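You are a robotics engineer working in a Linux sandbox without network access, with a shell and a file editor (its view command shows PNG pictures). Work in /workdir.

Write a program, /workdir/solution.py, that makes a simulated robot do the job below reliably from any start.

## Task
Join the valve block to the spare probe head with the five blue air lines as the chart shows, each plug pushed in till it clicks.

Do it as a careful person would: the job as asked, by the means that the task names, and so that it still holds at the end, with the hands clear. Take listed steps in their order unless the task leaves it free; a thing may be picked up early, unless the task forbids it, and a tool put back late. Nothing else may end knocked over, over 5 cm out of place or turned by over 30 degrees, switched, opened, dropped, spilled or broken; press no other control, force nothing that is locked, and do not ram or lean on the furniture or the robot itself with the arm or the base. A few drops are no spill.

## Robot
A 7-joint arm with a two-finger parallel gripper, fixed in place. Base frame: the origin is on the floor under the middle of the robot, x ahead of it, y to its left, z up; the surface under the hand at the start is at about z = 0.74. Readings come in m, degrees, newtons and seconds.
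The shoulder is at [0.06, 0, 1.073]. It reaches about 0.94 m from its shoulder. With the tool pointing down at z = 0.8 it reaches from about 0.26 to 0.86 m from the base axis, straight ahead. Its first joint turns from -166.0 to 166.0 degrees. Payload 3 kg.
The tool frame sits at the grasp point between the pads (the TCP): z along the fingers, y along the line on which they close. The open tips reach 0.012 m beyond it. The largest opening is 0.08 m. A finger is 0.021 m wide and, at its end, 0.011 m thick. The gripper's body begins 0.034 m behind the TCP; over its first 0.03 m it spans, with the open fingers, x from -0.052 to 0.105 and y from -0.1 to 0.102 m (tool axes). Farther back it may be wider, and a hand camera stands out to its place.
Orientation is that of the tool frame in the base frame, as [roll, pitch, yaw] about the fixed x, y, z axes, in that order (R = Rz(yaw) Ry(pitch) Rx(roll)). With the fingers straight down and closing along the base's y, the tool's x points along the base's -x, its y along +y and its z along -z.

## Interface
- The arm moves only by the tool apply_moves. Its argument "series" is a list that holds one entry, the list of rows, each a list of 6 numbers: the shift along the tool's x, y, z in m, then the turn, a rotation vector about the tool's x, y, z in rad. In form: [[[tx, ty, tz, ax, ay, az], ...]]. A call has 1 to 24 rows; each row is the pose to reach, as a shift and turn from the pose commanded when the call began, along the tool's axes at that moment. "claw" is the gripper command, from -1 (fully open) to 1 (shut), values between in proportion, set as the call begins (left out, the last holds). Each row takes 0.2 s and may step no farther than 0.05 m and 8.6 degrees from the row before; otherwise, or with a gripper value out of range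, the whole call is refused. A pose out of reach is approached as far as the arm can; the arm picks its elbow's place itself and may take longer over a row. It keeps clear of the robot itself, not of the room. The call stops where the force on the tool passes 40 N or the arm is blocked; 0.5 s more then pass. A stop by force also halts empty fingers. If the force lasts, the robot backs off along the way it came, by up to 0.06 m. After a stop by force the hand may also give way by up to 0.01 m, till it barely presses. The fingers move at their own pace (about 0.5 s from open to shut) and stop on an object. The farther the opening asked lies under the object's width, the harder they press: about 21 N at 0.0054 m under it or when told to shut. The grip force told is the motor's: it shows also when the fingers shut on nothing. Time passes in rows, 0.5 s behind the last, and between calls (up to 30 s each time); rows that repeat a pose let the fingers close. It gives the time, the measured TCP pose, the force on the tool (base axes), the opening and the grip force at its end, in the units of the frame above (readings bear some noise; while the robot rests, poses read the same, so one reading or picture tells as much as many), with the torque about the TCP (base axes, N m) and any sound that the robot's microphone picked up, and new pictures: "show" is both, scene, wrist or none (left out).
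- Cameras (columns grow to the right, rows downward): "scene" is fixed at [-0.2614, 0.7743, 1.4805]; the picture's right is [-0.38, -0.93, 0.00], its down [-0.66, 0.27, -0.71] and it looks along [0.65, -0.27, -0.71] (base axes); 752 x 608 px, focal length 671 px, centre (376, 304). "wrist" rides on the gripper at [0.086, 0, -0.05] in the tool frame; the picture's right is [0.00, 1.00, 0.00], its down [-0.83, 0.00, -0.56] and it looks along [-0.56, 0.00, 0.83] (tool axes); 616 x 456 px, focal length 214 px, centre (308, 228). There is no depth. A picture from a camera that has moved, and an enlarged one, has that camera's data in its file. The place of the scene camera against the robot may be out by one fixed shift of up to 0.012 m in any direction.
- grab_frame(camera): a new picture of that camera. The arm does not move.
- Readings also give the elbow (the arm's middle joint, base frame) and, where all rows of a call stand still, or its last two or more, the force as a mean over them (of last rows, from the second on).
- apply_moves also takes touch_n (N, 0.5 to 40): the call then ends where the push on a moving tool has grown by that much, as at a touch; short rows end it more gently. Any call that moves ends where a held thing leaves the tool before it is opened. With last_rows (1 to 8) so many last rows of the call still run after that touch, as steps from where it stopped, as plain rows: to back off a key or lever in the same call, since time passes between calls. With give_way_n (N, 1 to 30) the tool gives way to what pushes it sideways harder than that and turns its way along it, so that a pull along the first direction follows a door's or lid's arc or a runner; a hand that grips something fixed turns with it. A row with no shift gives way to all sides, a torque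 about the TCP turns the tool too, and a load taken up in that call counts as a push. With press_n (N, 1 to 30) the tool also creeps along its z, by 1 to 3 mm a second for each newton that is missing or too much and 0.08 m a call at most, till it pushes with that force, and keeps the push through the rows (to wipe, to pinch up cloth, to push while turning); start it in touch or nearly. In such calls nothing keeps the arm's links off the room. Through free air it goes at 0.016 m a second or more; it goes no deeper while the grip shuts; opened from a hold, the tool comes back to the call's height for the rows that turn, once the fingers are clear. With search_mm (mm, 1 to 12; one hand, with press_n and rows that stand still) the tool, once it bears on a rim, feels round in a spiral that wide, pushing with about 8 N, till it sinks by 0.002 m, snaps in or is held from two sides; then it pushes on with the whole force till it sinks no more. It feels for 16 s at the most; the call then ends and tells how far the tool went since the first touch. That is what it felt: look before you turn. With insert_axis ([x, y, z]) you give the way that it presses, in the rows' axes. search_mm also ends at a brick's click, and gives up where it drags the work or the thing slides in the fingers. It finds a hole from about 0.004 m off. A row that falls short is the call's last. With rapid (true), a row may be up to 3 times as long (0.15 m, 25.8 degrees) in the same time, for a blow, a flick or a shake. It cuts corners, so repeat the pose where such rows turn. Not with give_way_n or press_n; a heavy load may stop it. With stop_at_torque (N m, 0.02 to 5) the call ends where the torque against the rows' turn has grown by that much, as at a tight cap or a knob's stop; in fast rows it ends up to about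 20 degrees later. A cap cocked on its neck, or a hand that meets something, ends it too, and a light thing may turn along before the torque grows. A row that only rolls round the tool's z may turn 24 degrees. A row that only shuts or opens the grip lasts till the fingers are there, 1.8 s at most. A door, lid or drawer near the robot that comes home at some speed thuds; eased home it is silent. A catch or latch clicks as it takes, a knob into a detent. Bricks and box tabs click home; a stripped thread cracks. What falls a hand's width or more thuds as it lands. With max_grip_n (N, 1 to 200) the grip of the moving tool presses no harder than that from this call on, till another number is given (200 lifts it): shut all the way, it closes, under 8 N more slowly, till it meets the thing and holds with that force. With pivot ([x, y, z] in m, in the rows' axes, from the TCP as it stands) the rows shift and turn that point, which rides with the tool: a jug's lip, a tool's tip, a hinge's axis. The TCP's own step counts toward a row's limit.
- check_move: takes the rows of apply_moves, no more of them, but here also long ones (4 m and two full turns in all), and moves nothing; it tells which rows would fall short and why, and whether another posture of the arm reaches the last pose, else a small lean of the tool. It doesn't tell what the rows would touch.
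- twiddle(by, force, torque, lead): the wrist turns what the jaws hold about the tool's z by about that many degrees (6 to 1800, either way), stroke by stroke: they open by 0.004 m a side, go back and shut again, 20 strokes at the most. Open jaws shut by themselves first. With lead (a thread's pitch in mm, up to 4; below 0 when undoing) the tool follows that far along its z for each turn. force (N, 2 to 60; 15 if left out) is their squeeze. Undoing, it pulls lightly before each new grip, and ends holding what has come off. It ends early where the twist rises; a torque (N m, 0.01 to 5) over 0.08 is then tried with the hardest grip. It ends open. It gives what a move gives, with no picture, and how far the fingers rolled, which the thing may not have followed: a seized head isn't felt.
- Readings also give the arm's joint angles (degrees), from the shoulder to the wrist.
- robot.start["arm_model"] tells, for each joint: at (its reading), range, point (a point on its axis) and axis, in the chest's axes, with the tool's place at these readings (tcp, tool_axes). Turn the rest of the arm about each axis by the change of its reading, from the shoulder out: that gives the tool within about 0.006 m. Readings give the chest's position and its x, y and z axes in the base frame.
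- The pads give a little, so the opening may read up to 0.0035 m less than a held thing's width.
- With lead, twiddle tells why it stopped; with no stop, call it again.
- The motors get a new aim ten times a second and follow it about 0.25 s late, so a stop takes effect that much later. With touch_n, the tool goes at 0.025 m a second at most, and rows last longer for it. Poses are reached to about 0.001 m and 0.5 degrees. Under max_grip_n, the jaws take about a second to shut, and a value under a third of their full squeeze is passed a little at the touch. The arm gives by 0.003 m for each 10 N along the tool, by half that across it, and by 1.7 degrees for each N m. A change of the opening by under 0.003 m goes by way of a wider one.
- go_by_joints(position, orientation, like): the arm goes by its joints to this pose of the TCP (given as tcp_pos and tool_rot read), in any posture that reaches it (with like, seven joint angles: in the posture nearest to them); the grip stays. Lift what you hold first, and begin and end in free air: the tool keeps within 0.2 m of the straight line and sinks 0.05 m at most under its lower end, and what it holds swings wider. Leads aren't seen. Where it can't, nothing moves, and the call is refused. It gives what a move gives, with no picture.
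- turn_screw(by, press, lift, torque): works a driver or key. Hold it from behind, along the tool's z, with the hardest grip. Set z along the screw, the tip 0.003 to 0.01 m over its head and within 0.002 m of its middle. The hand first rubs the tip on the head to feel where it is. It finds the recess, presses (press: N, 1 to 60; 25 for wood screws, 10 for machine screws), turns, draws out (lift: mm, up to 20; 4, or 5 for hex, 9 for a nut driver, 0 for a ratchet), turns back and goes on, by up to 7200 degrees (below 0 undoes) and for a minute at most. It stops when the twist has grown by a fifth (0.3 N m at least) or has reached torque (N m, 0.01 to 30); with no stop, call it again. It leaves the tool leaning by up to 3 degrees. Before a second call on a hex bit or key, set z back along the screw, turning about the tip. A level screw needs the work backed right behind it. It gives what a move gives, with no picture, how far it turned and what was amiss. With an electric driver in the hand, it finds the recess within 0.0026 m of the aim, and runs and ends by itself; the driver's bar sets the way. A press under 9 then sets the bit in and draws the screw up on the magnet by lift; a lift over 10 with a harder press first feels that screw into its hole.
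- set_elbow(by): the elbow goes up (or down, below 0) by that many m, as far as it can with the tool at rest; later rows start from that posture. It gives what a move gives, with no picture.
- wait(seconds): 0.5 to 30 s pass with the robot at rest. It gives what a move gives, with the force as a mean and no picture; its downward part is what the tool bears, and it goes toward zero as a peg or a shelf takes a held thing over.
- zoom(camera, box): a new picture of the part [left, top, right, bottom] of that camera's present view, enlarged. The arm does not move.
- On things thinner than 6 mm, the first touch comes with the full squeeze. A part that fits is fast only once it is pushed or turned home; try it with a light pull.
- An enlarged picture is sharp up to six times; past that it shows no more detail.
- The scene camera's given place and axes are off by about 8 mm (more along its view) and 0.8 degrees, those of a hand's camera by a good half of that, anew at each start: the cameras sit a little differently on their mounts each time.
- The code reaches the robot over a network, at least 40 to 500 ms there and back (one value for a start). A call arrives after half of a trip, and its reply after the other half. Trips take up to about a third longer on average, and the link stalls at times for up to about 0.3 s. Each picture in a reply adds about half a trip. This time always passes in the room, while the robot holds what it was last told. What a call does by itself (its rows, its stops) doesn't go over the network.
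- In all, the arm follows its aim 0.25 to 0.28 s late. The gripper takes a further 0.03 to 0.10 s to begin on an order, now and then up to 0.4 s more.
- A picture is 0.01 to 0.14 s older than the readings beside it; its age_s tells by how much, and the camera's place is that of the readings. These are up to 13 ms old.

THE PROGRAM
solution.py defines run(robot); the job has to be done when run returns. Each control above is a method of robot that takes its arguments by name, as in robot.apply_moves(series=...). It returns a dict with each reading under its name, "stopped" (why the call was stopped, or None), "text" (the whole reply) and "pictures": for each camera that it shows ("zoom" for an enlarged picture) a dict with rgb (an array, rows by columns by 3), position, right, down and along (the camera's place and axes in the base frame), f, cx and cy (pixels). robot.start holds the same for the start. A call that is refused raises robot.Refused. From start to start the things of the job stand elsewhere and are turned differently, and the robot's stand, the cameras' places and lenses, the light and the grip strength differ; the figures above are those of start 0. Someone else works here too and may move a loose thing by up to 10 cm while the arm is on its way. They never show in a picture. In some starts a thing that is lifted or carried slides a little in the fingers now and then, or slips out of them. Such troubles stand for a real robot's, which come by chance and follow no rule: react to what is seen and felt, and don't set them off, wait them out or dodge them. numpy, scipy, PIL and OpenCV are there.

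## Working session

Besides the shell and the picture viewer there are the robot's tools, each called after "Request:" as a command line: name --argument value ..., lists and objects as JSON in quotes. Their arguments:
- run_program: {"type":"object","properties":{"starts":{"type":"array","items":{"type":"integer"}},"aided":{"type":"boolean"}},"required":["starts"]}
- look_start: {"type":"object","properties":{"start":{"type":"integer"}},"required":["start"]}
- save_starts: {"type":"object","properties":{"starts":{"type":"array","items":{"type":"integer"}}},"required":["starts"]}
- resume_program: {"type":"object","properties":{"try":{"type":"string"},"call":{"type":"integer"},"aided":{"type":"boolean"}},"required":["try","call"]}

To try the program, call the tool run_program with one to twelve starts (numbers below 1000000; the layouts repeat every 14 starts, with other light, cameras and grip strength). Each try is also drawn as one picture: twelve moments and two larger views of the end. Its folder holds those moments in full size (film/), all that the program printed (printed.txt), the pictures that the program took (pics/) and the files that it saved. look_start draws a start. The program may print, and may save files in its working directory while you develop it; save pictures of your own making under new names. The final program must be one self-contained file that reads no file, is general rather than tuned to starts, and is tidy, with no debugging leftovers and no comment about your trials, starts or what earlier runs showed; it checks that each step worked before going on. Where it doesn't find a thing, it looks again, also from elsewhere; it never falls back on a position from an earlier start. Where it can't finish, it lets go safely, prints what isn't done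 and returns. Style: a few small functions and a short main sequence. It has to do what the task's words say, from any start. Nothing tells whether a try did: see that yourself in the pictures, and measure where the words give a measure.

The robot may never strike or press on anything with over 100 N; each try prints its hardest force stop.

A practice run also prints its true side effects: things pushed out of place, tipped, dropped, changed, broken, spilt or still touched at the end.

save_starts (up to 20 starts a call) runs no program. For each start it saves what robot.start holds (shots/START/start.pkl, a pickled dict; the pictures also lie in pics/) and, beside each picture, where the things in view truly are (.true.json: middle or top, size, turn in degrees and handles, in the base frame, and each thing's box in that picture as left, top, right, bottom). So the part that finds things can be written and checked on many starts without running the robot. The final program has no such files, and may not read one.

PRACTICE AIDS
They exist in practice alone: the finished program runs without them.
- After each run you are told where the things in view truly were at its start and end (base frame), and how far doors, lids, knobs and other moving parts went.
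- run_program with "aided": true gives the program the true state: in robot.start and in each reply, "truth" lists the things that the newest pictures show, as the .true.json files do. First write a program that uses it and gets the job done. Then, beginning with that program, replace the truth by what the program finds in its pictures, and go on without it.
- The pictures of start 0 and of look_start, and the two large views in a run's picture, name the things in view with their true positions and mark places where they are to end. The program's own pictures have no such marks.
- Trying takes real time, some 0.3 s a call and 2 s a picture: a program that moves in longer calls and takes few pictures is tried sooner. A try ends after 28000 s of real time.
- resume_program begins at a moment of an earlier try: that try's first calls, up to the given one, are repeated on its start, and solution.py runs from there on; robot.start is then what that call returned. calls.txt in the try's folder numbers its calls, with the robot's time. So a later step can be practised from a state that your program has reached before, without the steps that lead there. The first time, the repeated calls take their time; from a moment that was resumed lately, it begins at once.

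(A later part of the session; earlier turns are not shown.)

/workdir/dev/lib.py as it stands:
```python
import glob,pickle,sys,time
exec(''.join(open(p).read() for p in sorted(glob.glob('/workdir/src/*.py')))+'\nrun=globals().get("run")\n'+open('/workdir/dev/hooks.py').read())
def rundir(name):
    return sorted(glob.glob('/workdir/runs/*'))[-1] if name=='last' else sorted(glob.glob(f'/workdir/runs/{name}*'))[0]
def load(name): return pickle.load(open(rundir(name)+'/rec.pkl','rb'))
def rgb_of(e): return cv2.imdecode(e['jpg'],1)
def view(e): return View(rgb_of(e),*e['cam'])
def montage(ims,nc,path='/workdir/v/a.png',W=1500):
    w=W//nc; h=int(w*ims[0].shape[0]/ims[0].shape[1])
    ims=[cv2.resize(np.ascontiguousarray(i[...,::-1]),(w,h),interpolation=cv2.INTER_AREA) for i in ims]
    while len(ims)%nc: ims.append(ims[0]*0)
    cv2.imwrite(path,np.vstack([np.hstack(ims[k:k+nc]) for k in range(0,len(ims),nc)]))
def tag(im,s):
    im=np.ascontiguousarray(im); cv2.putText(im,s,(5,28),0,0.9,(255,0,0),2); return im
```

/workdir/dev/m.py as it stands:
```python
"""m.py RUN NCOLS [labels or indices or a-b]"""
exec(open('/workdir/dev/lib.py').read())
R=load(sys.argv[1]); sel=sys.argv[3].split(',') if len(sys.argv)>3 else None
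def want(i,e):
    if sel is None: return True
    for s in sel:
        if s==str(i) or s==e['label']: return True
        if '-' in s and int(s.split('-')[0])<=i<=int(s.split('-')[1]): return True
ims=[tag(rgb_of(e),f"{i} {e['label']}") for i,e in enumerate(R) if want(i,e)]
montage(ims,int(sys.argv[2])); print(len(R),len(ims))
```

View /workdir/v/a.png

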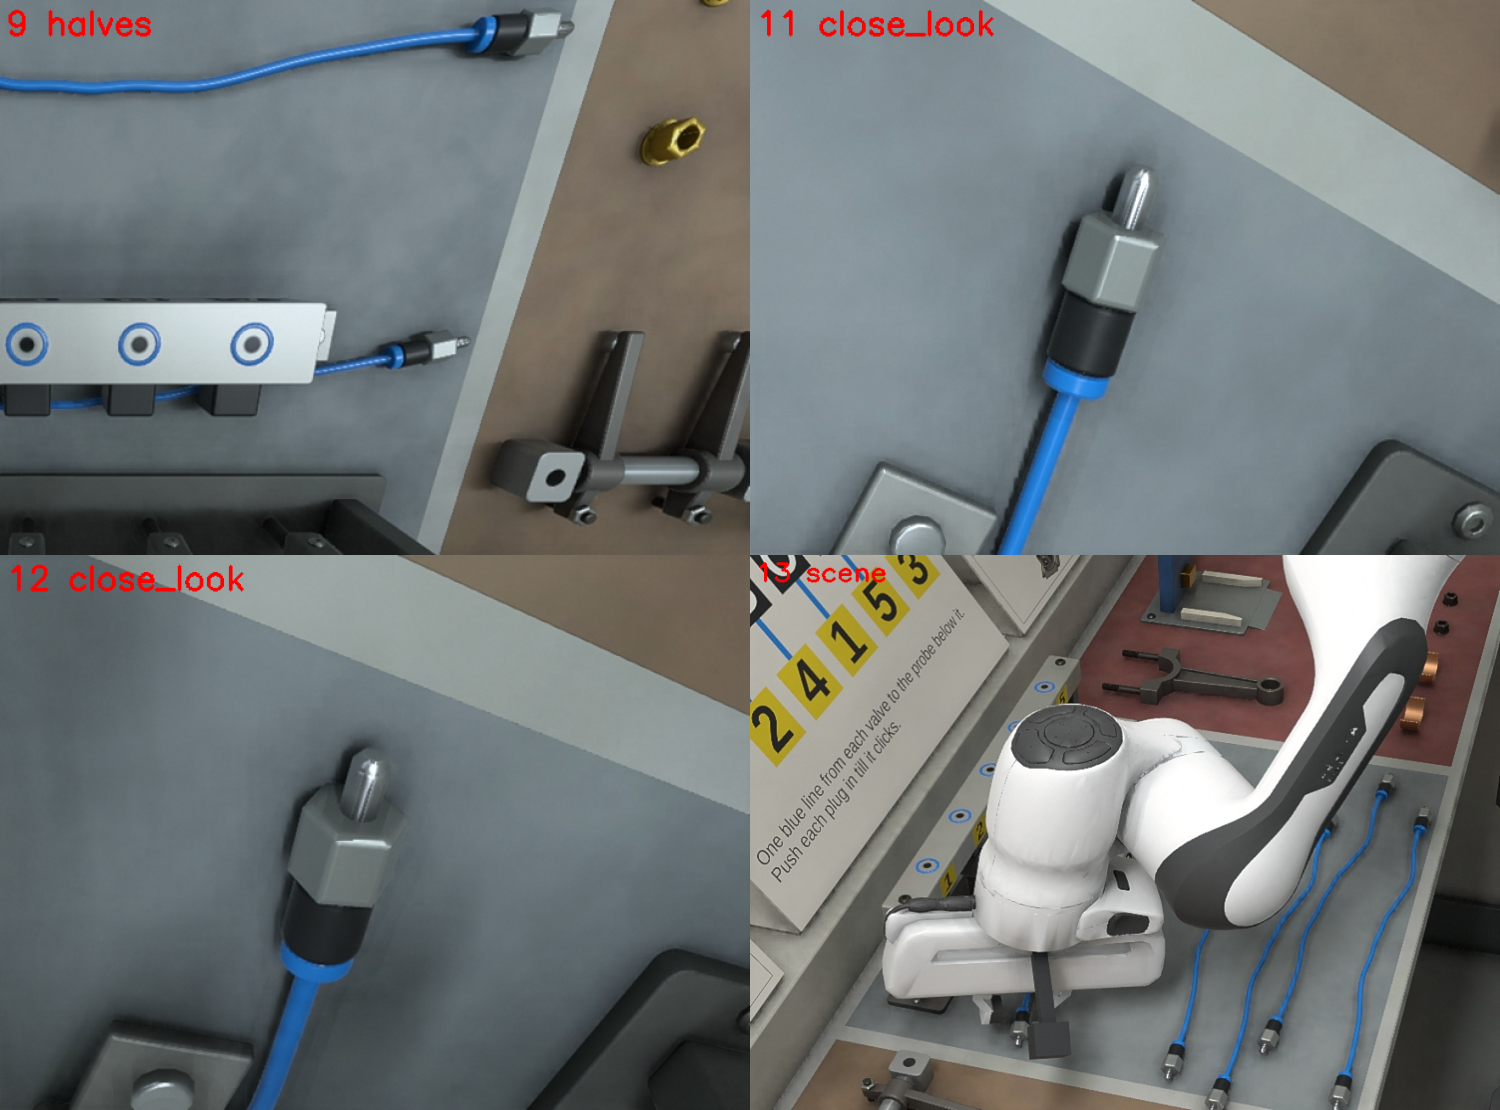

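```bash
cd /workdir && n=$(grep -n "SETBACK" runs/013_start7/log.txt | head -1 | cut -d: -f1); sed -n "$((n-22)),$((n+52))p" runs/013_start7/log.txt | sed 's/,ax\[[^]]*\]//g; s/  */ /g; s/Plug//g' | grep -v "<pic" | cut -c1-210
```

```text
 [142 insert] [-11.3 51.4 154.1] [-105 -45 0] miss 0.7 0.0 F [-0.4 1.3 0. ] gap 22.3 q [117, 44, -54, 118, -32, 0, 84] el 1.27
 [144 insert] [-19.6 22.6 253.8] [-105 -15 0] miss 0.3 0.1 F [ 0.9 -0.1 -0.3] gap 22.3 q [88, 18, -19, 111, -5, 41, 44] el 1.35
 [146 survey] [ -0.8 -68.5 213.9] [-90 16 0] miss 1.2 0.4 F [-0.4 0.4 -0.1] gap 80.1 q [78, 18, -11, 110, 11, 67, 17] el 1.34
 [147 raise_elbow] [ -0.7 -68.4 213.8] [-90 16 0] miss 1.0 0.4 F [ 0.7 -0.7 0.5] gap 80.1 q [78, 19, -11, 110, 11, 67, 17] el 1.34 out of reach, approached as far as the arm can: row 1
survey ([ 173. -100. 6.3],az0,s0.99) ([133. -67. 6.3],az-10,s0.98) ([ 149. -226. 6.3],az0,s0.98) ([-186. -46. 6.3],az180,s0.67) ([ 56. -156. 6.3],az70,s0.67) ([-185. -182. 6.3],az140,s0.65) ([-171. -221. 6.3],a
choose ([ 56. -156. 6.3],az70,s0.67) direct 11.3901
 [160 close_look] [ -4.3 -135.4 126.1] [70 30 0] miss 1.3 0.4 F [ 0.4 -0.1 -0.1] gap 22.3 q [80, 12, -6, 140, -72, 23, -64] el 1.36
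 [161 close_look] [ -3.7 -135.3 126.3] [70 30 0] miss 1.9 0.4 F [-0.6 0.1 -0.1] gap 22.3 q [80, 12, -6, 140, -72, 23, -64] el 1.36
 [163 close_look] [ 58.2 -155.6 65.5] [70 45 -1] miss 2.9 0.5 F [-0.4 -0.7 -0.5] gap 22.3 q [81, 18, -7, 144, -112, 34, -23] el 1.35
close ([ 55. -157. 6.3],az70,s1.00) ([ 55. -156. 6.3],az70,s0.98) ([ 54.9 -156.1 7.8],az70,s1.00) ([ 54.9 -155.9 6.8],az75,s0.86) ([ 54.9 -156. 6.7],az74,s0.86)
 [166 pick_up] [ 56.1 -157.4 36.8] [75 45 0] miss 1.6 0.5 F [-0.2 -0.2 0.6] gap 22.3 q [83, 23, -8, 142, -122, 34, -16] el 1.33
 [167 creep] [ 54.6 -157.4 33.2] [75 45 0] miss 1.5 0.4 F [-0. -0.3 0.2] gap 22.3 q [83, 24, -8, 142, -122, 34, -16] el 1.33
 [170 pick_up] [ 54. -157.3 16.2] [75 45 0] miss 1.8 0.4 F [0.4 1. 0.3] gap 22.3 q [82, 27, -7, 140, -123, 35, -13] el 1.32 stopped in row 14: touch
 [172 pick_up] [ 53.6 -157.4 17.3] [75 46 0] miss 1.2 0.1 F [-0.1 -1.2 2.8] gap 10.2 q [82, 27, -7, 140, -123, 35, -13] el 1.32
 [174 take] [ 53.2 -157.7 44.9] [75 45 0] miss 1.6 0.0 F [ 0.1 0.8 -0.3] gap 10.2 q [82, 22, -8, 143, -120, 34, -18] el 1.34
 [178 plug_valve] [ 0.8 -150.8 385.5] [74 45 0] miss 1.2 0.4 F [ 0.8 0. -0.3] gap 10.2 q [89, -23, -7, 144, -58, 45, -89] el 1.4
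SETBACK no place for the far end is in reach
put ([ 141.3 -204.5 6.3],az16,s1.00)
 [192 rise] [ 0.9 -150.4 396.1] [75 45 0] miss 1.4 0.3 F [-0.1 0.1 -0.3] gap 10.2 q [90, -24, -7, 143, -57, 46, -91] el 1.39
 [197 put_down] [ 140.6 -204.4 31.7] [16 45 0] miss 1.2 0.2 F [-0.6 -0.1 0.3] gap 10.2 q [81, 23, -7, 144, -64, 47, -18] el 1.33
 [199 put_down] [ 140. -204.8 18.8] [16 45 0] miss 0.3 0.3 F [-0.4 0.8 -0.3] gap 10.2 q [81, 26, -7, 143, -65, 46, -17] el 1.32
 [201 let_go] [ 139.9 -204.8 18.8] [16 45 0] miss 0.2 0.3 F [ 0.1 -0.1 0.1] gap 21.5 q [81, 26, -7, 143, -65, 46, -17] el 1.32
 [204 rise] [ 140.6 -203.8 200. ] [16 45 0] miss 1.3 0.2 F [0.1 0.3 0.6] gap 21.5 q [79, -6, -3, 150, -50, 63, -40] el 1.4
 [207 survey] [ 49.7 -68.1 213.4] [-90 16 0] miss 1.0 0.0 F [-0.3 -0.7 -0.2] gap 79.8 q [74, 16, -11, 114, 9, 66, 14] el 1.36
 [208 raise_elbow] [ 49.8 -68.2 213.1] [-90 16 0] miss 0.8 0.1 F [0.7 0.8 0. ] gap 79.8 q [74, 16, -11, 114, 9, 67, 14] el 1.36 out of reach, approached as far as the arm can: row 1
 [211 survey] [ 49.2 41. 220.7] [-90 12 0] miss 1.6 0.2 F [0.1 0.8 0.7] gap 79.8 q [72, 31, -13, 90, 10, 72, 10] el 1.3
survey ([ 149. -236. 6.3],az-10,s1.00) ([ 173. -100. 6.3],az0,s1.00) ([133. -67. 6.3],az-10,s0.98) ([ 147. -206. 6.3],az60,s0.94) ([ 30. -242. 6.3],az70,s0.91) ([-186. -43. 6.3],az170,s0.67) ([-147. -99. 6.3],a
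choose ([ 30. -242. 6.3],az70,s0.91) direct 11.4164
 [228 close_look] [ -31.6 -218.8 124.4] [70 30 0] miss 2.5 0.2 F [-0.1 -0.1 1. ] gap 22.2 q [82, 6, 2, 148, -72, 27, -55] el 1.38
 [229 close_look] [ -31.1 -219.5 124.1] [70 30 0] miss 2.2 0.1 F [-0.2 -0.1 0.3] gap 22.2 q [82, 6, 2, 148, -72, 27, -55] el 1.38
 [231 close_look] [ 29.4 -245.7 65.3] [70 45 0] miss 2.8 0.1 F [ 0.8 0.1 -0.8] gap 22.2 q [83, 12, 3, 154, -104, 41, -19] el 1.36
close ([ 30. -241. 6.3],az70,s1.00) ([ 30. -243. 6.3],az70,s0.93) ([ 30.3 -242.8 3. ],az70,s1.00) ([ 30.8 -242.4 6.1],az68,s0.91) ([ 30.7 -242.4 6.2],az68,s0.91)
 [233 pick_up] [ 30.2 -246. 36.2] [68 47 0] miss 2.6 0.1 F [-0. 0.1 -0.6] gap 22.2 q [86, 19, 2, 151, -106, 44, -13] el 1.35
 [235 creep] [ 30. -241.7 33.3] [68 47 0] miss 0.5 0.1 F [-0.3 -0.4 -0.5] gap 22.2 q [86, 20, 2, 150, -106, 44, -13] el 1.34
 [238 pick_up] [ 31.2 -243. 16.1] [68 47 0] miss 1.3 0.1 F [-0.4 1. 1.7] gap 22.2 q [86, 23, 2, 149, -108, 45, -10] el 1.33
 [240 pick_up] [ 30.8 -244.4 15.9] [68 47 0] miss 1.4 0.0 F [ 0.3 -0.8 3.9] gap 11.6 q [86, 23, 2, 149, -108, 45, -10] el 1.33
 [241 take] [ 30.9 -243.1 44.9] [68 47 0] miss 0.4 0.1 F [ 0.1 0.6 -0.2] gap 11.6 q [85, 17, 2, 152, -105, 44, -15] el 1.35
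 [245 plug_valve] [ 0.6 -149.7 385. ] [68 45 0] miss 0.6 0.2 F [-0.6 -0.2 -0.4] gap 11.6 q [85, -21, -2, 141, -55, 50, -85] el 1.4
SETBACK no place for the far end is in reach
 [259 let_go] [ 0.6 -149.7 384.8] [68 45 0] miss 0.6 0.2 F [-0. 0. 0.] gap 21.8 q [85, -21, -2, 141, -55, 50, -85] el 1.4 heard: thud, thud, thud
 [260 rise] [ 0.5 -149.7 394.9] [68 45 0] miss 0.5 0.1 F [-0.6 -1.4 0. ] gap 21.8 q [86, -22, -1, 140, -54, 51, -86] el 1.4
 [265 survey] [-50.6 -68.1 212.5] [-90 16 0] miss 1.4 0.2 F [0.1 0.2 0.4] gap 79.9 q [79, 22, -7, 105, 11, 68, 22] el 1.33
 [266 raise_elbow] [-50.2 -68.7 212.6] [-90 16 0] miss 0.7 0.1 F [-0.3 -0.4 -0.4] gap 79.9 q [79, 22, -7, 105, 11, 68, 22] el 1.34 out of reach, approached as far as the arm can: row 1
 [268 survey] [-48.8 40.4 219.9] [-90 12 0] miss 2.4 0.1 F [-0.7 0.4 0.3] gap 79.9 q [76, 37, -10, 80, 11, 75, 19] el 1.28
survey ([ 173. -100. 6.3],az0,s1.00) ([ 150. -237. 6.3],az-10,s0.99) ([133. -67. 6.3],az-10,s0.95) ([-186. -43. 6.3],az170,s0.59) ([-170. -221. 6.3],az180,s0.57) ([-147. -97. 6.3],az170,s0.56)
choose ([ 150. -237. 6.3],az-10,s0.99) [ 0.1643 -0.2395 0.0156 170. 30. 0. ] 8.5909
 [278 close_look] [ 174.4 -176.7 128.2] [170 30 0] miss 3.0 0.3 F [ 0.6 0.1 -0.3] gap 22.4 q [72, 1, -23, 154, 62, 34, 49] el 1.39
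 [280 close_look] [ 163.9 -238.5 65.4] [170 30 0] miss 1.1 0.1 F [-0.6 0.8 0. ] gap 22.4 q [74, 8, -20, 159, 85, 31, 28] el 1.38
close ([ 150. -237. 6.3],az-10,s1.00) ([ 150. -237. 6.3],az-10,s1.00) ([ 150. -237. 6.3],az-10,s1.00) ([ 149.2 -237.2 5.8],az-8,s0.83) ([ 149.1 -237.2 5.8],az-8,s0.85)
 [282 pick_up] [ 163.5 -239.6 36.3] [170 30 0] miss 0.4 0.1 F [-0.3 -0.1 0.2] gap 22.4 q [77, 15, -22, 156, 93, 33, 21] el 1.36
 [284 creep] [ 163.5 -239.7 33.6] [170 30 0] miss 0.7 0.1 F [-0.1 0. 0.1] gap 22.4 q [77, 16, -22, 156, 94, 34, 21] el 1.36
 [287 pick_up] [ 163.5 -239.8 16. ] [170 30 0] miss 1.9 0.1 F [ 0.3 0.7 -0.7] gap 22.4 q [76, 20, -21, 154, 98, 35, 17] el 1.34
 [289 pick_up] [ 163.5 -239.8 16. ] [170 30 0] miss 1.7 0.1 F [0.1 0.3 0.3] gap 13.5 q [76, 20, -21, 154, 98, 35, 17] el 1.34
 [291 take] [ 163.7 -240.2 46.1] [170 30 0] miss 1.7 0.1 F [ 0. -0.3 0.2] gap 13.5 q [77, 13, -22, 157, 91, 32, 24] el 1.36
put ([-156.6 -163.2 6.3],az160,s1.00)
```

```bash
cd /workdir && cat dev/kin.py; grep -h "\[[0-9] \|\[[0-9]\] " runs/013_start5/log.txt | head; head -20 runs/013_start5/log.txt | cut -c1-260
```

```text
import sys; sys.path.insert(0,'dev')
from base import *
from scipy.optimize import least_squares
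d=pickle.load(open('shots/0/start.pkl','rb')); M=d['arm_model']; CH=np.array([0,0,1.0733])
at=np.radians(M['at']); rng=np.radians(M['range']); PT=np.array(M['point'])+CH; AX=np.array([unit(a) for a in M['axis']]); T0=np.array(M['tcp'])+CH
R0=Rot.from_matrix(np.array(M['tool_axes']).T).as_matrix()
def fk(q,full=False):
    R=np.eye(3); t=np.zeros(3); pts=[];axs=[]
    for k in range(7):
        pts.append(R@PT[k]+t); axs.append(R@AX[k])
        Q=cv2.Rodrigues(AX[k]*(q[k]-at[k]))[0]
        t=t+R@(PT[k]-Q@PT[k]); R=R@Q
    if full: return R@T0+t,R@R0,np.array(pts),np.array(axs)
    return R@T0+t,R@R0
def ik(p,R,q0,it=60):
    q=q0.copy()
    for _ in range(it):
        t,Rt,pts,axs=fk(q,True)
        e=np.r_[p-t,0.3*Rot.from_matrix(R@Rt.T).as_rotvec()]
        if np.linalg.norm(e)<2e-4: return q
        J=np.vstack([np.cross(axs,t-pts).T,0.3*axs.T])
        dq=J.T@np.linalg.solve(J@J.T+1e-4*np.eye(6),e); dq*=min(1,0.4/np.abs(dq).max())
        q=np.clip(q+dq,rng[:,0],rng[:,1])
    return None
def best(p,R,n=25):
    g=np.random.default_rng(0); out=[]
    for _ in range(n):
        q0=np.r_[np.arctan2(p[1],p[0]-0.06),0.4,0,2,0,0.8,0]+g.normal(size=7)*[0.6,0.3,0.8,0.3,1.2,0.5,1.0]
        q=ik(p,R,np.clip(q0,rng[:,0],rng[:,1]))
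        if q is not None: out.append((np.degrees(np.minimum(q-rng[:,0],rng[:,1]-q).min()),np.degrees(q).round(),fk(q,True)[2][3][2].round(2)))
    return max(out,key=lambda o:o[0]) if out else None
if __name__=='__main__':
    Bn=pickle.load(open('dev/benches.pkl','rb'))
    for i in (0,3,5,13):
        o,u=Bn[i]; u=np.r_[u,0]; v=np.cross(Z,u); O=np.r_[o,0.74]; W=lambda a,b,c:O+a*u+b*v+c*Z
        print('layout',i)
        for name,p,R in [('valveA',W(-0.096,-0.009,0.055),gripR(-Z,-v,45)),('valveE',W(0.096,-0.009,0.055),gripR(-Z,-v,45)),('valveE hi',W(0.096,-0.009,0.15),gripR(-Z,-v,45)),
            ('probe1',W(-0.128,0.086,0.13),gripR(-Z,-v,45)),('probe5',W(0.128,0.086,0.13),gripR(-Z,-v,45)),
            ('tail',W(0.1,-0.22,0.016),gripR(-v,Z,45)),('tailA',W(-0.15,-0.15,0.016),gripR(-v,Z,45)),('+u',W(0.2,-0.24,0.016),gripR(u,Z,45)),('-u',W(-0.2,-0.05,0.016),gripR(-u,Z,45)),
            ('hang',W(0.1,-0.22,0.38),gripR(-v,Z,0)),('hang45',W(0.1,-0.22,0.38),gripR(-v,Z,45)),('hang45A',W(-0.15,-0.1,0.38),gripR(-v,Z,45)),('over',W(0,-0.08,0.22),gripR(-v,Z,20))]:
            print('  ',name,best(p,R))
  [1 rise] [-245.2  490.  1039. ] [180   0   0] miss 1.0 0.0 F [0.  0.6 0.6] gap 80.1 q [48, 43, 88, 112, -45, 73, -208] el 1.3
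  [4 from_near] [-219.7 -301.6  288.2] [-126    1    0] miss 375.5 36.2 F [0.2 0.1 0.4] gap 80.1 q [46, 98, 115, 115, -86, 115, -209] el 1.06 out of reach, approached as far as the arm can: row 3 (row 3: joint 2, 7 at its end (1 is at the shoulder); short by 0.033 m and 3.0 degrees)
  [6 from_near] [221.2 328.5 288.1] [54  1  0] miss 381.6 171.2 F [ 0.1  0.  -0.5] gap 80.1 q [46, 98, 115, 115, -86, 115, -209] el 1.06 out of reach, approached as far as the arm can: row 1 (row 1: joint 2, 7 at its end (1 is at the shoulder); short by 0.018 m and 8.0 degrees)
  [8 from_near] [220.  329.3 288.4] [54  1  0] miss 371.8 174.7 F [0.1 0.3 0.2] gap 80.1 q [46, 98, 115, 116, -86, 115, -208] el 1.06 out of reach, approached as far as the arm can: row 1 (row 1: joint 2, 7 at its end (1 is at the shoulder); short by 0.015 m and 8.0 degrees)
  [1 rise] [-245.2  490.  1039. ] [180   0   0] miss 1.0 0.0 F [0.  0.6 0.6] gap 80.1 q [48, 43, 88, 112, -45, 73, -208] el 1.3
  [4 from_near] [-219.7 -301.6  288.2] [-126    1    0] miss 375.5 36.2 F [0.2 0.1 0.4] gap 80.1 q [46, 98, 115, 115, -86, 115, -209] el 1.06 out of reach, approached as far as the arm can: row 3 (row 3: joint 2, 7 at its end (1 is at the shoulder); short by 0
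  <pic 0 from_near>
  [6 from_near] [221.2 328.5 288.1] [54  1  0] miss 381.6 171.2 F [ 0.1  0.  -0.5] gap 80.1 q [46, 98, 115, 115, -86, 115, -209] el 1.06 out of reach, approached as far as the arm can: row 1 (row 1: joint 2, 7 at its end (1 is at the shoulder); short by 0.018 
  <pic 1 from_near>
  [8 from_near] [220.  329.3 288.4] [54  1  0] miss 371.8 174.7 F [0.1 0.3 0.2] gap 80.1 q [46, 98, 115, 116, -86, 115, -208] el 1.06 out of reach, approached as far as the arm can: row 1 (row 1: joint 2, 7 at its end (1 is at the shoulder); short by 0.015 m a
  <pic 2 from_near>
  [12 from_near] [ 14.5  34.9 209.9] [-45   9   0] miss 3.4 0.2 F [-0.6 -0.   0. ] gap 80.1 q [0, 79, 94, 120, -84, 80, -150] el 1.14
  <pic 3 from_near>
  [15 from_near] [ 11.7  37.3 209.6] [12 10  0] miss 7.8 131.9 F [-0.1 -0.4 -0.3] gap 80.1 q [3, 98, 102, 116, -87, 96, -209] el 1.05 out of reach, approached as far as the arm can: row 8 (row 8: joint 2, 7 at its end (1 is at the shoulder); short by 0.001 m a
  <pic 4 from_near>
calibrate 20 0.38 [ -2.1   0.2   1.8  -5.8   0.7   4.5   3.4   6.5  -0.5 -63.3   0.    0.   -0.5   0. ]
  [18 from_there] [  9.3  32.2 210.3] [12 10  0] miss 76.0 172.4 F [ 0.4  0.4 -1.1] gap 80.1 q [3, 98, 102, 116, -87, 96, -208] el 1.05 out of reach, approached as far as the arm can: row 1 (row 1: joint 2, 7 at its end (1 is at the shoulder); short by 0.004 m
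  <pic 5 from_there>
  <pic 6 from_there>
  [20 from_there] [  9.2  32.2 210.3] [13 10  0] miss 67.8 176.3 F [ 0.1  1.3 -0.3] gap 80.1 q [3, 98, 102, 116, -87, 96, -209] el 1.05 out of reach, approached as far as the arm can: row 1 (row 1: joint 2, 7 at its end (1 is at the shoulder); short by 0.003 m
  <pic 7 from_there>
  <pic 8 from_there>
  [22 from_there] [  9.8  33.1 211.1] [13 10  0] miss 75.0 169.8 F [ 0.1 -0.6  0.5] gap 80.1 q [3, 99, 103, 116, -88, 97, -209] el 1.05 out of reach, approached as far as the arm can: row 1 (row 1: joint 2, 7 at its end (1 is at the shoulder); short by 0.003 m
  <pic 9 from_there>
```

```bash
cd /workdir && grep "take\]\|^choose\|^put\|pick_up\].*gap \(1[0-9]\|[0-9]\)\.\|thud\|<pic.*halves" runs/013_start11/log.txt | sed 's/,ax\[[^]]*\]//g; s/  */ /g; s/Plug//g' | cut -c1-130 | tr '\n' '|' | sed 's/| <pic \([0-9]*\) halves>/ p\1/g' | tr '|' '\n' | head -50; python dev/m.py 013_start11 3 7,8,9,10,13,14,19,20,25,26,31,32
```

```text
 <pic 7 halves> p8 p9 p10
choose ([ -39. -131. 6.3],az-50,s0.85) [ -0.0577 -0.113 0.0197 -56. -20. -12. ] 15.2785
 [56 pick_up] [ -58.7 -111.4 23.9] [-56 -20 -12] miss 1.8 0.1 F [0.2 0. 0. ] gap 2.9 q [60, 42, 20, 120, 22, 2, -30] el 1.26
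 [57 take] [ -58.9 -112.6 54.2] [-56 -20 -12] miss 1.4 0.1 F [ 0.1 -0.7 0.1] gap 2.9 q [60, 37, 20, 122, 22, 5, -28] el 1.28
put ([ -99.8 -180.5 6.3],az-80,s1.00) p13 p14 p15 p16
choose ([ -97. -173. 6.3],az-90,s0.72) [ -0.097 -0.1825 0.0156 -90. 30. 0. ] 16.6274
 [100 pick_up] [ -97.6 -181.2 16.3] [-90 30 0] miss 0.0 0.1 F [-0. 0.3 0.2] gap 13.8 q [92, 49, -13, 92, 29, 68, 18] el 1.22
 [102 take] [ -96.3 -181.6 45. ] [-90 30 0] miss 1.9 0.1 F [-0.1 0.1 -0.3] gap 13.8 q [92, 46, -13, 94, 28, 70, 19] el 1.24
put ([-121.5 -192.9 6.3],az-92,s1.00) p19 p20 p21 p22
choose ([-121. -192. 6.3],az-90,s0.74) [ -0.121 -0.204 0.012 -90. 0. 0. ] 16.5581
 [147 pick_up] [-121.2 -203.3 12.6] [-90 0 0] miss 0.2 0.1 F [ 0.1 -0.1 0.8] gap 13.6 q [103, 40, -13, 115, 18, 27, 32] el 1.27
 [149 take] [-120.3 -202.6 41.7] [-90 0 0] miss 1.3 0.0 F [-0.1 -0.1 0. ] gap 13.6 q [104, 36, -14, 117, 16, 30, 33] el 1.28
put ([ -52.7 -197.5 6.3],az-68,s1.00) p25 p26 p27 p28
choose ([ -53. -196. 6.3],az-80,s0.74) direct 20.0621
 [191 pick_up] [ -52.2 -194. 17.3] [-75 46 0] miss 1.0 0.0 F [-0.2 0.7 2.3] gap 10.7 q [86, 56, -10, 82, 20, 89, 8] el 1.18
 [192 take] [ -52.2 -195. 46.1] [-75 46 0] miss 0.6 0.1 F [ 0.7 -0.4 -1.3] gap 10.7 q [86, 52, -10, 83, 20, 91, 8] el 1.2
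put ([-101.9 -191. 6.3],az-92,s1.00) p32 p33 p34 p35
choose ([-102. -191. 6.3],az-90,s0.72) [ -0.1043 -0.1649 0.0149 -74. -20. 0. ] 15.759
 [244 pick_up] [-105.3 -164.6 15.4] [-74 -20 0] miss 0.0 0.0 F [-0.1 0. 0.4] gap 3.3 q [100, 40, -15, 122, -12, 1, 42] el 1.26
 [245 take] [-104.8 -165. 45.7] [-74 -20 0] miss 0.7 0.0 F [ 0.5 -0.1 0.2] gap 3.3 q [100, 36, -15, 124, -12, 3, 41] el 1.28
put ([ -37.6 -197.9 6.3],az-64,s1.00) p38 p39 p40 p41
choose ([ -40. -199. 6.3],az-70,s0.77) direct 16.5153
 [286 pick_up] [ -41.3 -199.2 16.5] [-70 45 0] miss 0.1 0.1 F [-0.2 -0. 0.5] gap 10.5 q [76, 53, 4, 85, 7, 86, 11] el 1.19
 [287 take] [ -41.4 -198.3 46. ] [-70 45 0] miss 1.1 0.5 F [0. 0. 0.3] gap 10.5 q [75, 50, 4, 86, 6, 88, 12] el 1.21
put ([ -98.4 -190.7 6.3],az-92,s1.00) p45 p46 p47 p48
choose ([-102. -194. 6.3],az-100,s0.79) direct 20.093
 [335 pick_up] [-101.5 -195.2 16.5] [-93 45 0] miss 0.1 0.1 F [ 0.3 -0.1 0. ] gap 13.4 q [72, 56, 10, 83, 18, 80, 28] el 1.19
 [336 take] [-101.7 -195.2 47.4] [-92 45 0] miss 0.9 0.4 F [-0.7 0.3 0.5] gap 13.4 q [71, 52, 10, 84, 18, 82, 29] el 1.2
put ([ -91.9 -192.4 6.3],az-100,s1.00) p51 p52 p53 p54
choose ([ -90. -192. 6.3],az-100,s0.72) direct 20.0411
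 [377 pick_up] [ -90.4 -191.3 16.8] [-99 44 0] miss 1.7 0.1 F [ 0.1 -0.1 0.4] gap 10.6 q [69, 52, 10, 89, 20, 74, 30] el 1.2
 [379 take] [ -89.7 -192.5 45. ] [-99 44 0] miss 1.4 0.1 F [-0.1 -0.4 0.3] gap 10.6 q [68, 49, 11, 90, 20, 76, 31] el 1.22
 [382 plug_valve] [-73.3 -63.2 231.8] [-99 45 0] miss 190.8 0.4 F [ 0.4 0. -0.7] gap 10.6 q [63, 67, 19, 30, 11, 119, 43] el 1.12 
put ([ -69.3 -184.9 6.3],az-96,s1.00) p58 p59 p60 p61
choose ([ -76. -185. 6.3],az-100,s0.73) direct 16.7912
 [425 pick_up] [ -74. -185.7 16.4] [-97 44 0] miss 0.0 0.0 F [-0. -0.1 0. ] gap 13.4 q [57, 56, 23, 88, 7, 75, 35] el 1.19
 [427 take] [ -73.8 -184.5 47. ] [-97 44 0] miss 1.4 0.0 F [ 0.2 0.2 -0.1] gap 13.4 q [56, 52, 24, 89, 8, 77, 36] el 1.21
put ([ -65.8 -187.8 6.3],az-92,s1.00)
66 12
```

View /workdir/v/a.png

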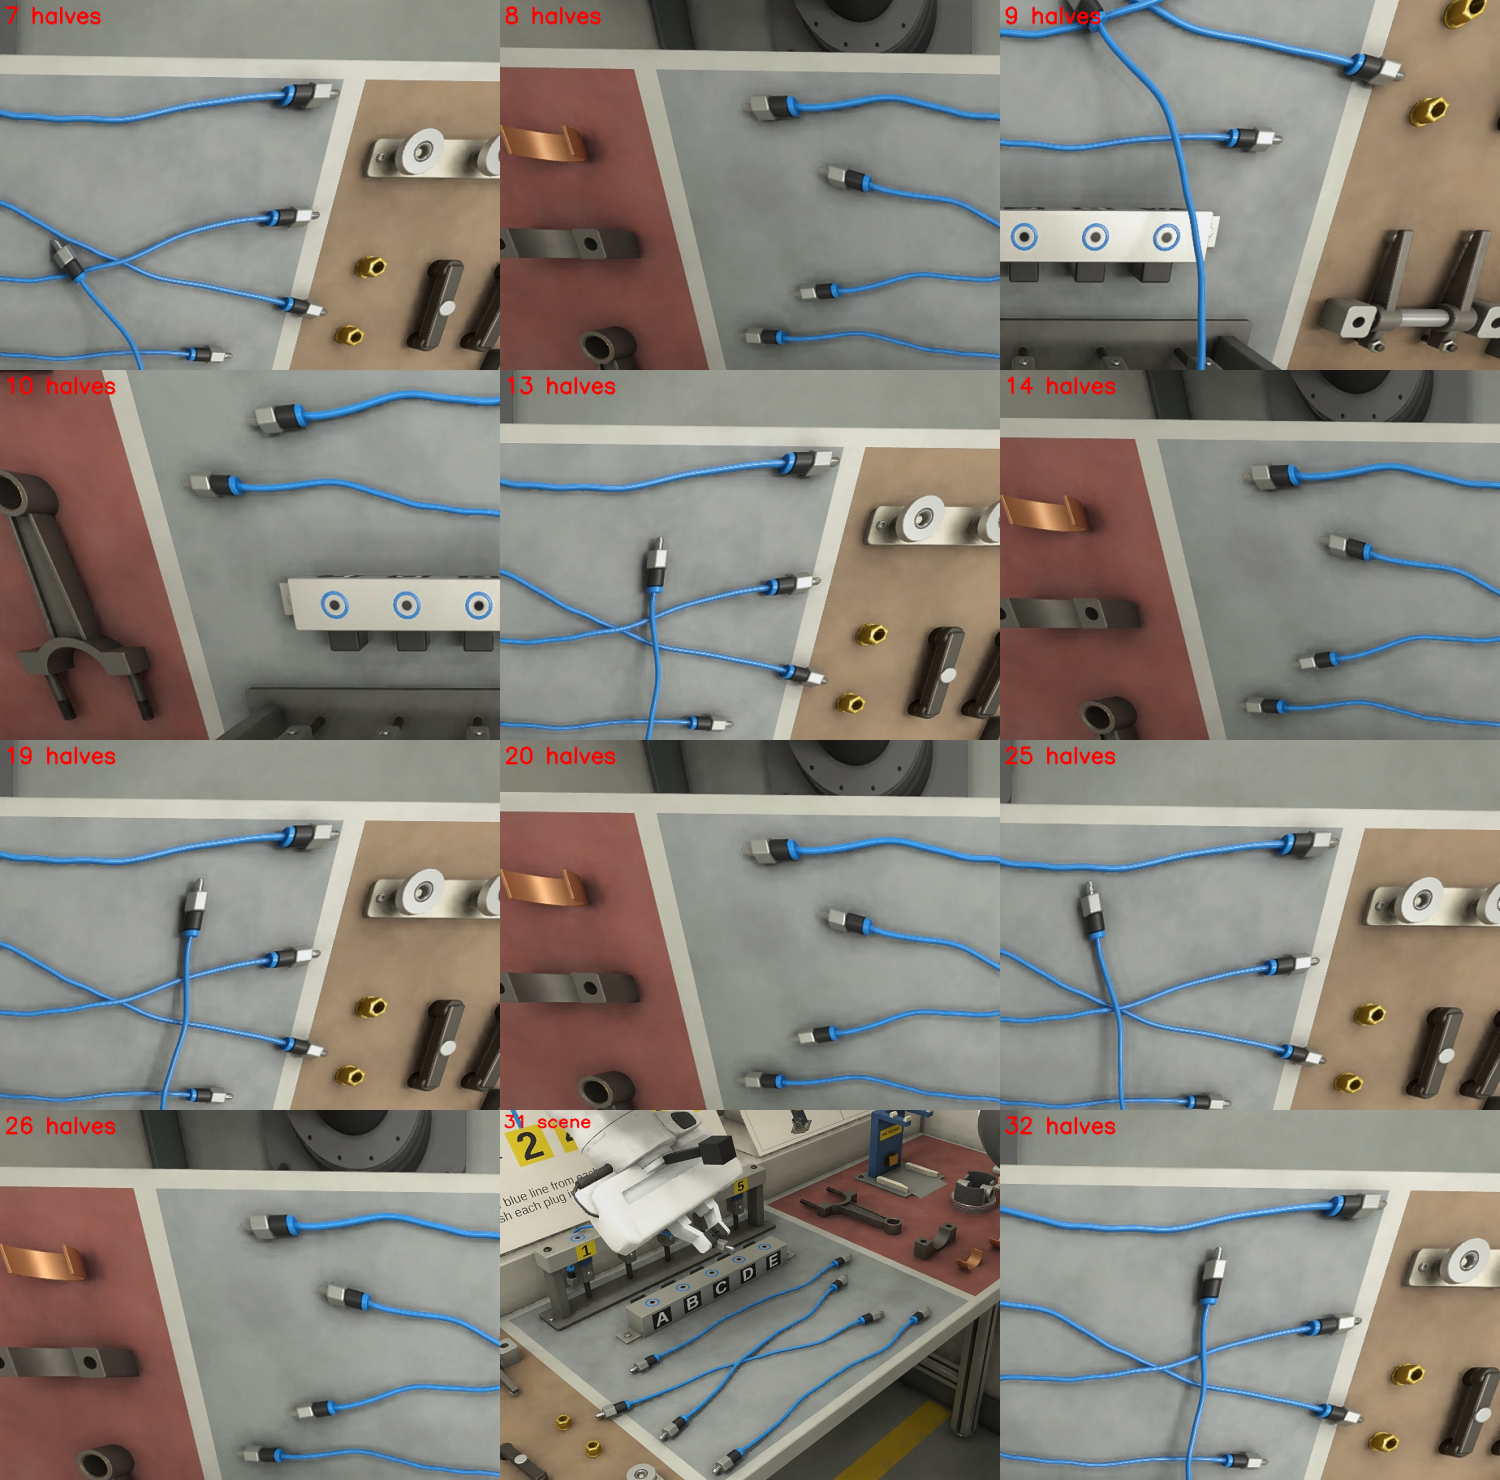

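```bash
cd /workdir && cat dev/base.py | head -30; python - <<'E'
import pickle,numpy as np
Bn=pickle.load(open('dev/benches.pkl','rb'))
for i in range(20):
    o,u=Bn[i]; v=np.array([-u[1],u[0]]); d=pickle.load(open(f'shots/{i}/start.pkl','rb'))
    s=np.array([0.06,0])-o
    print(i,np.round([s@u,s@v],3),round(np.degrees(np.arctan2(u[1],u[0]))),np.round(d['joint angles']).astype(int),np.round(d['tcp_pos'],2),np.round(d['chest position'],3))
print(d['arm_model']['range'])
E
```

```text
import numpy as np, cv2, pickle, time
from scipy.spatial.transform import Rotation as Rot
Z=np.array([0,0,1.])
def pose_of(r):
    return np.array(r['tcp_pos'],float), Rot.from_euler('xyz', r['tool_rot'], degrees=True).as_matrix()

def unit(v):
    v=np.asarray(v,float); return v/np.linalg.norm(v)

def project(c,P):
    d=np.asarray(P,float)-c['position']
    z=d@c['along']
    return np.stack([c['cx']+c['f']*(d@c['right'])/z, c['cy']+c['f']*(d@c['down'])/z],-1)

def ray(c,uv):
    uv=np.asarray(uv,float)
    return ((uv[...,0:1]-c['cx'])/c['f'])*c['right']+((uv[...,1:2]-c['cy'])/c['f'])*c['down']+c['along']

def onplane(c,uv,z):
    d=ray(c,uv); return c['position']+d*((z-c['position'][2])/d[...,2:3])

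def brief(r):
    return ' | '.join(l for l in r['text'].split('\n') if not l.startswith(('chest','elbow','joints allow')))

class Arm:
    def __init__(s,robot):
        s.robot=robot; s.r=robot.start; s.p,s.R=pose_of(s.r); s.pics=[]
        s.sc=robot.start['pictures'].get('scene') if 'pictures' in robot.start else None
    def move(s,p,R=None,step=0.04,ang=8.0,hold=0,say='',**kw):
        R=s.R if R is None else R
0 [ 0.227 -0.689] -44 [ 47 -15   2 129   0  65  49] [0.37 0.36 1.11] [0.    0.    1.073]
1 [ 0.348 -0.584] -45 [ 50 -20  45 133  15  62  86] [-0.    0.46  1.07] [0.    0.    1.073]
2 [ 0.362 -0.498] -46 [ 60 -13  45 125  10  64 100] [-0.1   0.48  1.09] [-0.    -0.     1.073]
3 [ 0.209 -0.459] -90 [ 71 -19 -16 135  -6  64  59] [0.32 0.36 1.09] [-0.    -0.     1.073]
4 [ 0.24  -0.644] -44 [ 68 -31   1 143   0  68  69] [0.2  0.36 1.11] [-0.    -0.     1.073]
5 [ 0.286 -0.505] -45 [  49   42   87  113  -45   71 -208] [-0.25  0.49  1.03] [-0.     0.     1.073]
6 [ 0.322 -0.5  ] -44 [ 65 -13  42 123   9  67 103] [-0.11  0.47  1.11] [-0.    -0.     1.073]
7 [ 0.244 -0.584] -45 [ 84  -2   5 116   0  66  89] [0.07 0.55 1.1 ] [ 0.    -0.     1.073]
8 [ 0.273 -0.515] -45 [ 35  -4   0 129   0  55  35] [0.48 0.29 1.04] [-0.     0.     1.073]
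9 [ 0.352 -0.525] -45 [118  -6  -1 126   0  60 117] [-0.17  0.46  1.07] [-0.    -0.     1.073]
10 [ 0.281 -0.529] -45 [ 35 -20   1 135   0  66  35] [0.42 0.25 1.11] [-0.     0.     1.073]
11 [ 0.31  -0.628] -45 [ 66  -8   0 131   0  57  66] [0.26 0.45 1.05] [ 0.    -0.     1.073]
12 [ 0.234 -0.593] -44 [ 18 -16  11 136   4  60  27] [0.46 0.22 1.07] [0.    0.    1.073]
13 [ 0.392 -0.508] -46 [ 84   0   2 115   0  65  86] [0.09 0.55 1.09] [-0.     0.     1.073]
14 [ 0.262 -0.667] -47 [ 42 -21   0 134   0  66  42] [0.38 0.3  1.11] [0.    0.    1.073]
15 [ 0.352 -0.569] -46 [ 74 -14   0 128   0  66  74] [0.19 0.46 1.11] [-0.     0.     1.073]
16 [ 0.353 -0.527] -44 [ 82  -8  29 126   5  61 109] [-0.13  0.47  1.08] [-0.     0.     1.073]
17 [ 0.204 -0.459] -90 [ 70 -24   0 140   0  64  70] [0.2  0.39 1.09] [-0.    -0.     1.073]
18 [ 0.243 -0.633] -46 [ 74 -10  37 132   7  56 107] [-0.12  0.46  1.04] [0.    0.    1.073]
19 [ 0.28  -0.538] -45 [ 77 -30   1 143   1  67  78] [0.14 0.38 1.11] [ 0.    -0.     1.073]
[[-164.0, 164.0], [-99.0, 99.0], [-164.0, 164.0], [6.0, 174.0], [-164.0, 164.0], [-33.0, 179.0], [-209.0, 119.0]]
```

```bash
cd /workdir && cat runs/*/log.txt | grep -o "stopped[^;]*\|heard:.*" | sed 's/[0-9.]\+/N/g' | cut -c1-110 | sort | uniq -c | sort -rn | head -30; grep -h "^held" runs/013*/log.txt | awk '{print $12}' | sort -n | awk '{printf "%.1f ",$1}'; echo; grep -h "^held" runs/013_start1/log.txt | head -3
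```

```text
    126 stopped in row N: touch
     78 heard: snap
     16 heard: snap stopped in row N: it sank and bears again, or is held from two sides
      6 stopped in row N: the force on the tool passed its limit at N N (the readings are from after the stop)
      5 stopped in row N: it sank and bears again, or is held from two sides
      4 stopped in row N: the force on the tool changed by as much as was asked
      3 heard: pop
      2 stopped in row N: the arm was blocked (arm near the robot's body)
      2 heard: snap stops so far: N, the hardest at N N stopped in row N: it sank and bears again, or is held from two
      1 stopped in row N: the held thing left the tool
      1 heard: thud, thud, thud
      1 heard: thud stopped in row N: the held thing left the tool
      1 heard: thud
      1 heard: snap stops so far: N, the hardest at N N
      1 heard: pop'] [-N  N  -N   ]
      1 heard: pop'] [ N -N  N   ]
      1 heard: pop'] [ N -N  N    ]
0.0 0.0 0.0 0.0 0.0 0.0 0.0 0.0 0.0 0.0 0.0 0.0 0.0 0.0 0.0 0.0 0.0 0.0 0.0 0.0 0.0 0.0 0.0 0.0 0.0 0.0 0.0 0.0 0.0 0.0 0.0 0.0 0.0 0.0 0.0 0.0 0.0 0.0 0.0 0.0 0.0 0.0 0.0 0.0 0.0 0.0 0.0 0.0 0.0 0.0 0.0 0.0 0.0 0.0 0.0 0.0 0.0 0.0 0.0 0.0 0.0 0.0 0.0 0.0 0.0 0.0 
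held (along 1.2 up -10.6 y -0.0 pitch 0.1 s 1.00) slide 2.8375 0.45578593 seen (along 4.0 up -10.8 y 0.4 pitch 6.5 s 0.81)
held (along 0.7 up -10.9 y -0.0 pitch -0.2 s 1.00) slide 2.9756 0.13499014 seen (along 3.3 up -11.3 y -0.1 pitch 3.6 s 0.62)
held (along 1.5 up -10.6 y 0.0 pitch 0.2 s 1.00) slide 2.5475 0.43388233 seen (along 3.7 up -10.7 y -0.1 pitch -0.7 s 0.80)
```

```bash
cd /workdir && for s in 1 2 3 4 7 12 13; do echo "== $s"; grep -h "^push\|^SETBACK\|^put\|^lay\|^choose" runs/013_start$s/log.txt | awk '{ if ($1=="push") printf "p(%s,%s,%s,%s)%s ", $2,$3,$4,$5,($6=="True"?"+":"-"); else if ($1=="choose") printf "%s ", ($0~/direct/?"D":"o"); else if ($1=="SETBACK") printf "[%s] ", substr($0,9,25); else printf "%s ", $1}'; echo; done
```

```text
== 1
D lay p(0.0,0.6,-10.2,10.6)+ D p(-0.3,0.7,-9.7,8.7)+ D lay p(-0.4,0.6,-10.2,10.1)+ D p(-0.1,-1.1,-1.0,8.3)- p(-0.3,-0.5,-0.9,13.1)- p(-0.3,0.4,-9.9,11.1)+ D lay p(1.1,0.0,-10.6,9.0)+ D p(0.2,0.7,-9.8,12.9)+ o put D lay p(0.3,-0.5,-0.9,13.9)- p(0.7,0.8,-0.6,10.9)- p(0.8,0.4,-9.7,10.5)+ D p(0.6,0.7,-9.1,8.7)+ o put D lay p(0.1,0.6,-8.8,8.8)+ D p(0.3,0.4,-9.9,9.0)+ 
== 2
o [the fingers do not get do] o [the fingers do not get do] D lay p(-0.7,-0.1,-10.2,10.9)+ D p(0.4,-0.3,-9.6,8.6)+ D lay p(-0.3,-0.3,-10.0,12.6)+ D p(-0.5,-0.2,-10.1,10.0)+ o put D lay p(0.3,-0.5,-9.9,9.5)+ D p(0.3,-0.3,-9.8,9.1)+ o put o put D lay p(1.7,-0.1,-10.2,10.3)+ D p(0.1,-0.4,-10.1,8.9)+ o [the fingers do not get do] o [the fingers do not get do] o [the fingers do not get do] o [the fingers do not get do] o [the fingers do not get do] o [the fingers do not get do] o [the fingers do not get do] o [the fingers do not get do] o [the fingers do not get do] 
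== 3
D lay p(0.4,-0.1,-9.0,12.9)+ o put D put o put o put o [a move fell short (stoppe] D p(-0.6,0.1,-10.2,12.9)+ D lay p(-0.1,-0.3,-0.9,14.9)- p(0.3,-0.7,-0.5,12.1)- p(0.4,0.5,-8.5,8.9)+ D p(-0.8,-0.5,-9.7,10.4)+ D lay p(-1.1,0.2,-9.0,9.0)+ D p(-1.1,0.6,-9.1,8.7)+ o put D lay p(0.4,-0.1,-9.4,11.6)+ D p(0.2,0.3,-9.2,17.0)+ o put D lay p(0.3,-0.4,-1.9,8.5)- p(-1.2,0.1,-9.5,11.1)+ D p(-0.0,0.4,-9.4,12.3)+ 
== 4
D lay p(0.1,-0.1,-9.8,8.8)+ o put D p(-0.1,-0.4,-8.8,8.8)+ o put o put D lay p(-0.0,-0.1,-9.5,11.7)+ o put D p(-0.1,-0.3,-9.4,9.1)+ o put D lay p(1.0,-0.4,-9.4,8.9)+ D p(0.4,-0.8,-10.1,9.0)+ o put o put D lay p(0.2,-0.0,-10.0,8.8)+ D p(0.2,-0.6,-8.3,24.4)- p(-0.8,-0.5,-9.1,13.4)+ D lay p(0.3,-0.1,-9.7,9.0)+ D p(-0.3,-0.4,-9.3,24.3)- p(0.9,0.0,-1.9,10.9)- p(-1.1,-0.1,-2.0,12.8)- p(-0.0,-0.6,-1.8,13.4)- p(-0.5,-0.7,-1.6,13.5)- p(-0.3,1.1,-10.2,11.6)+ 
== 7
D lay p(0.4,0.2,-10.5,9.0)+ D p(0.3,-0.3,-9.6,9.1)+ D [no place for the far end ] put D [no place for the far end ] o put D lay p(0.1,-0.5,-0.3,12.9)- p(0.0,0.3,-0.3,11.0)- p(-0.5,0.7,-0.6,11.2)- p(0.4,-0.7,-0.5,10.3)- p(-0.6,0.3,-8.9,13.1)+ D p(0.5,-0.6,-10.1,9.3)+ o put D lay p(0.9,-0.2,-9.6,9.1)+ D p(-0.5,-0.1,-9.0,8.9)+ o put D lay p(-0.2,0.0,-10.3,10.6)+ D p(-0.7,0.3,-10.3,9.8)+ [no plug lies where it can] [no plug lies where it can] [no plug lies where it can] [no plug lies where it can] [no plug lies where it can] [no plug lies where it can] [no plug lies where it can] [no plug lies where it can] [no plug lies where it can] 
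== 12
D lay p(0.4,0.4,-10.0,8.8)+ o [the plug is unclear from ] o put D put D p(1.7,0.8,-0.9,9.1)- p(0.2,0.6,-0.8,9.9)- p(-0.1,0.2,-10.0,8.8)+ D lay p(-0.8,0.3,-9.9,8.7)+ D p(-1.1,-0.1,-9.4,9.0)+ D put D lay p(-0.6,0.3,-10.2,9.9)+ D p(1.0,-1.7,-1.1,13.1)- p(0.9,0.4,-0.6,8.0)- p(-1.2,0.3,-9.4,13.0)+ D lay p(0.3,0.4,-10.2,11.6)+ D p(-0.4,0.9,-9.7,8.9)+ o put D lay p(-0.2,0.1,-8.1,10.7)+ D p(0.6,0.5,-9.7,9.5)+ 
== 13
D put D lay p(-0.4,-0.1,-9.0,9.3)+ D p(-0.4,0.3,-0.8,12.7)- p(0.2,-0.3,-0.8,13.5)- p(-1.1,0.3,-9.1,9.3)+ D put o put D lay p(-0.1,-0.1,-9.6,9.8)+ D p(-0.8,0.1,-9.8,12.5)+ o put D lay p(-0.1,0.5,-0.6,12.0)- p(0.8,-0.1,-0.8,9.9)- p(-0.2,0.1,-9.5,8.5)+ D p(-0.4,0.1,-8.9,9.7)+ o put o put D lay p(-0.5,0.1,-9.5,11.7)+ D p(-0.6,-0.2,-10.2,11.0)+ o put D lay p(-0.1,-0.4,-9.2,11.7)+ D p(0.6,0.7,-0.6,9.5)- p(-0.7,-0.5,-0.4,9.3)- p(0.1,-0.0,-9.5,9.9)+ 
```

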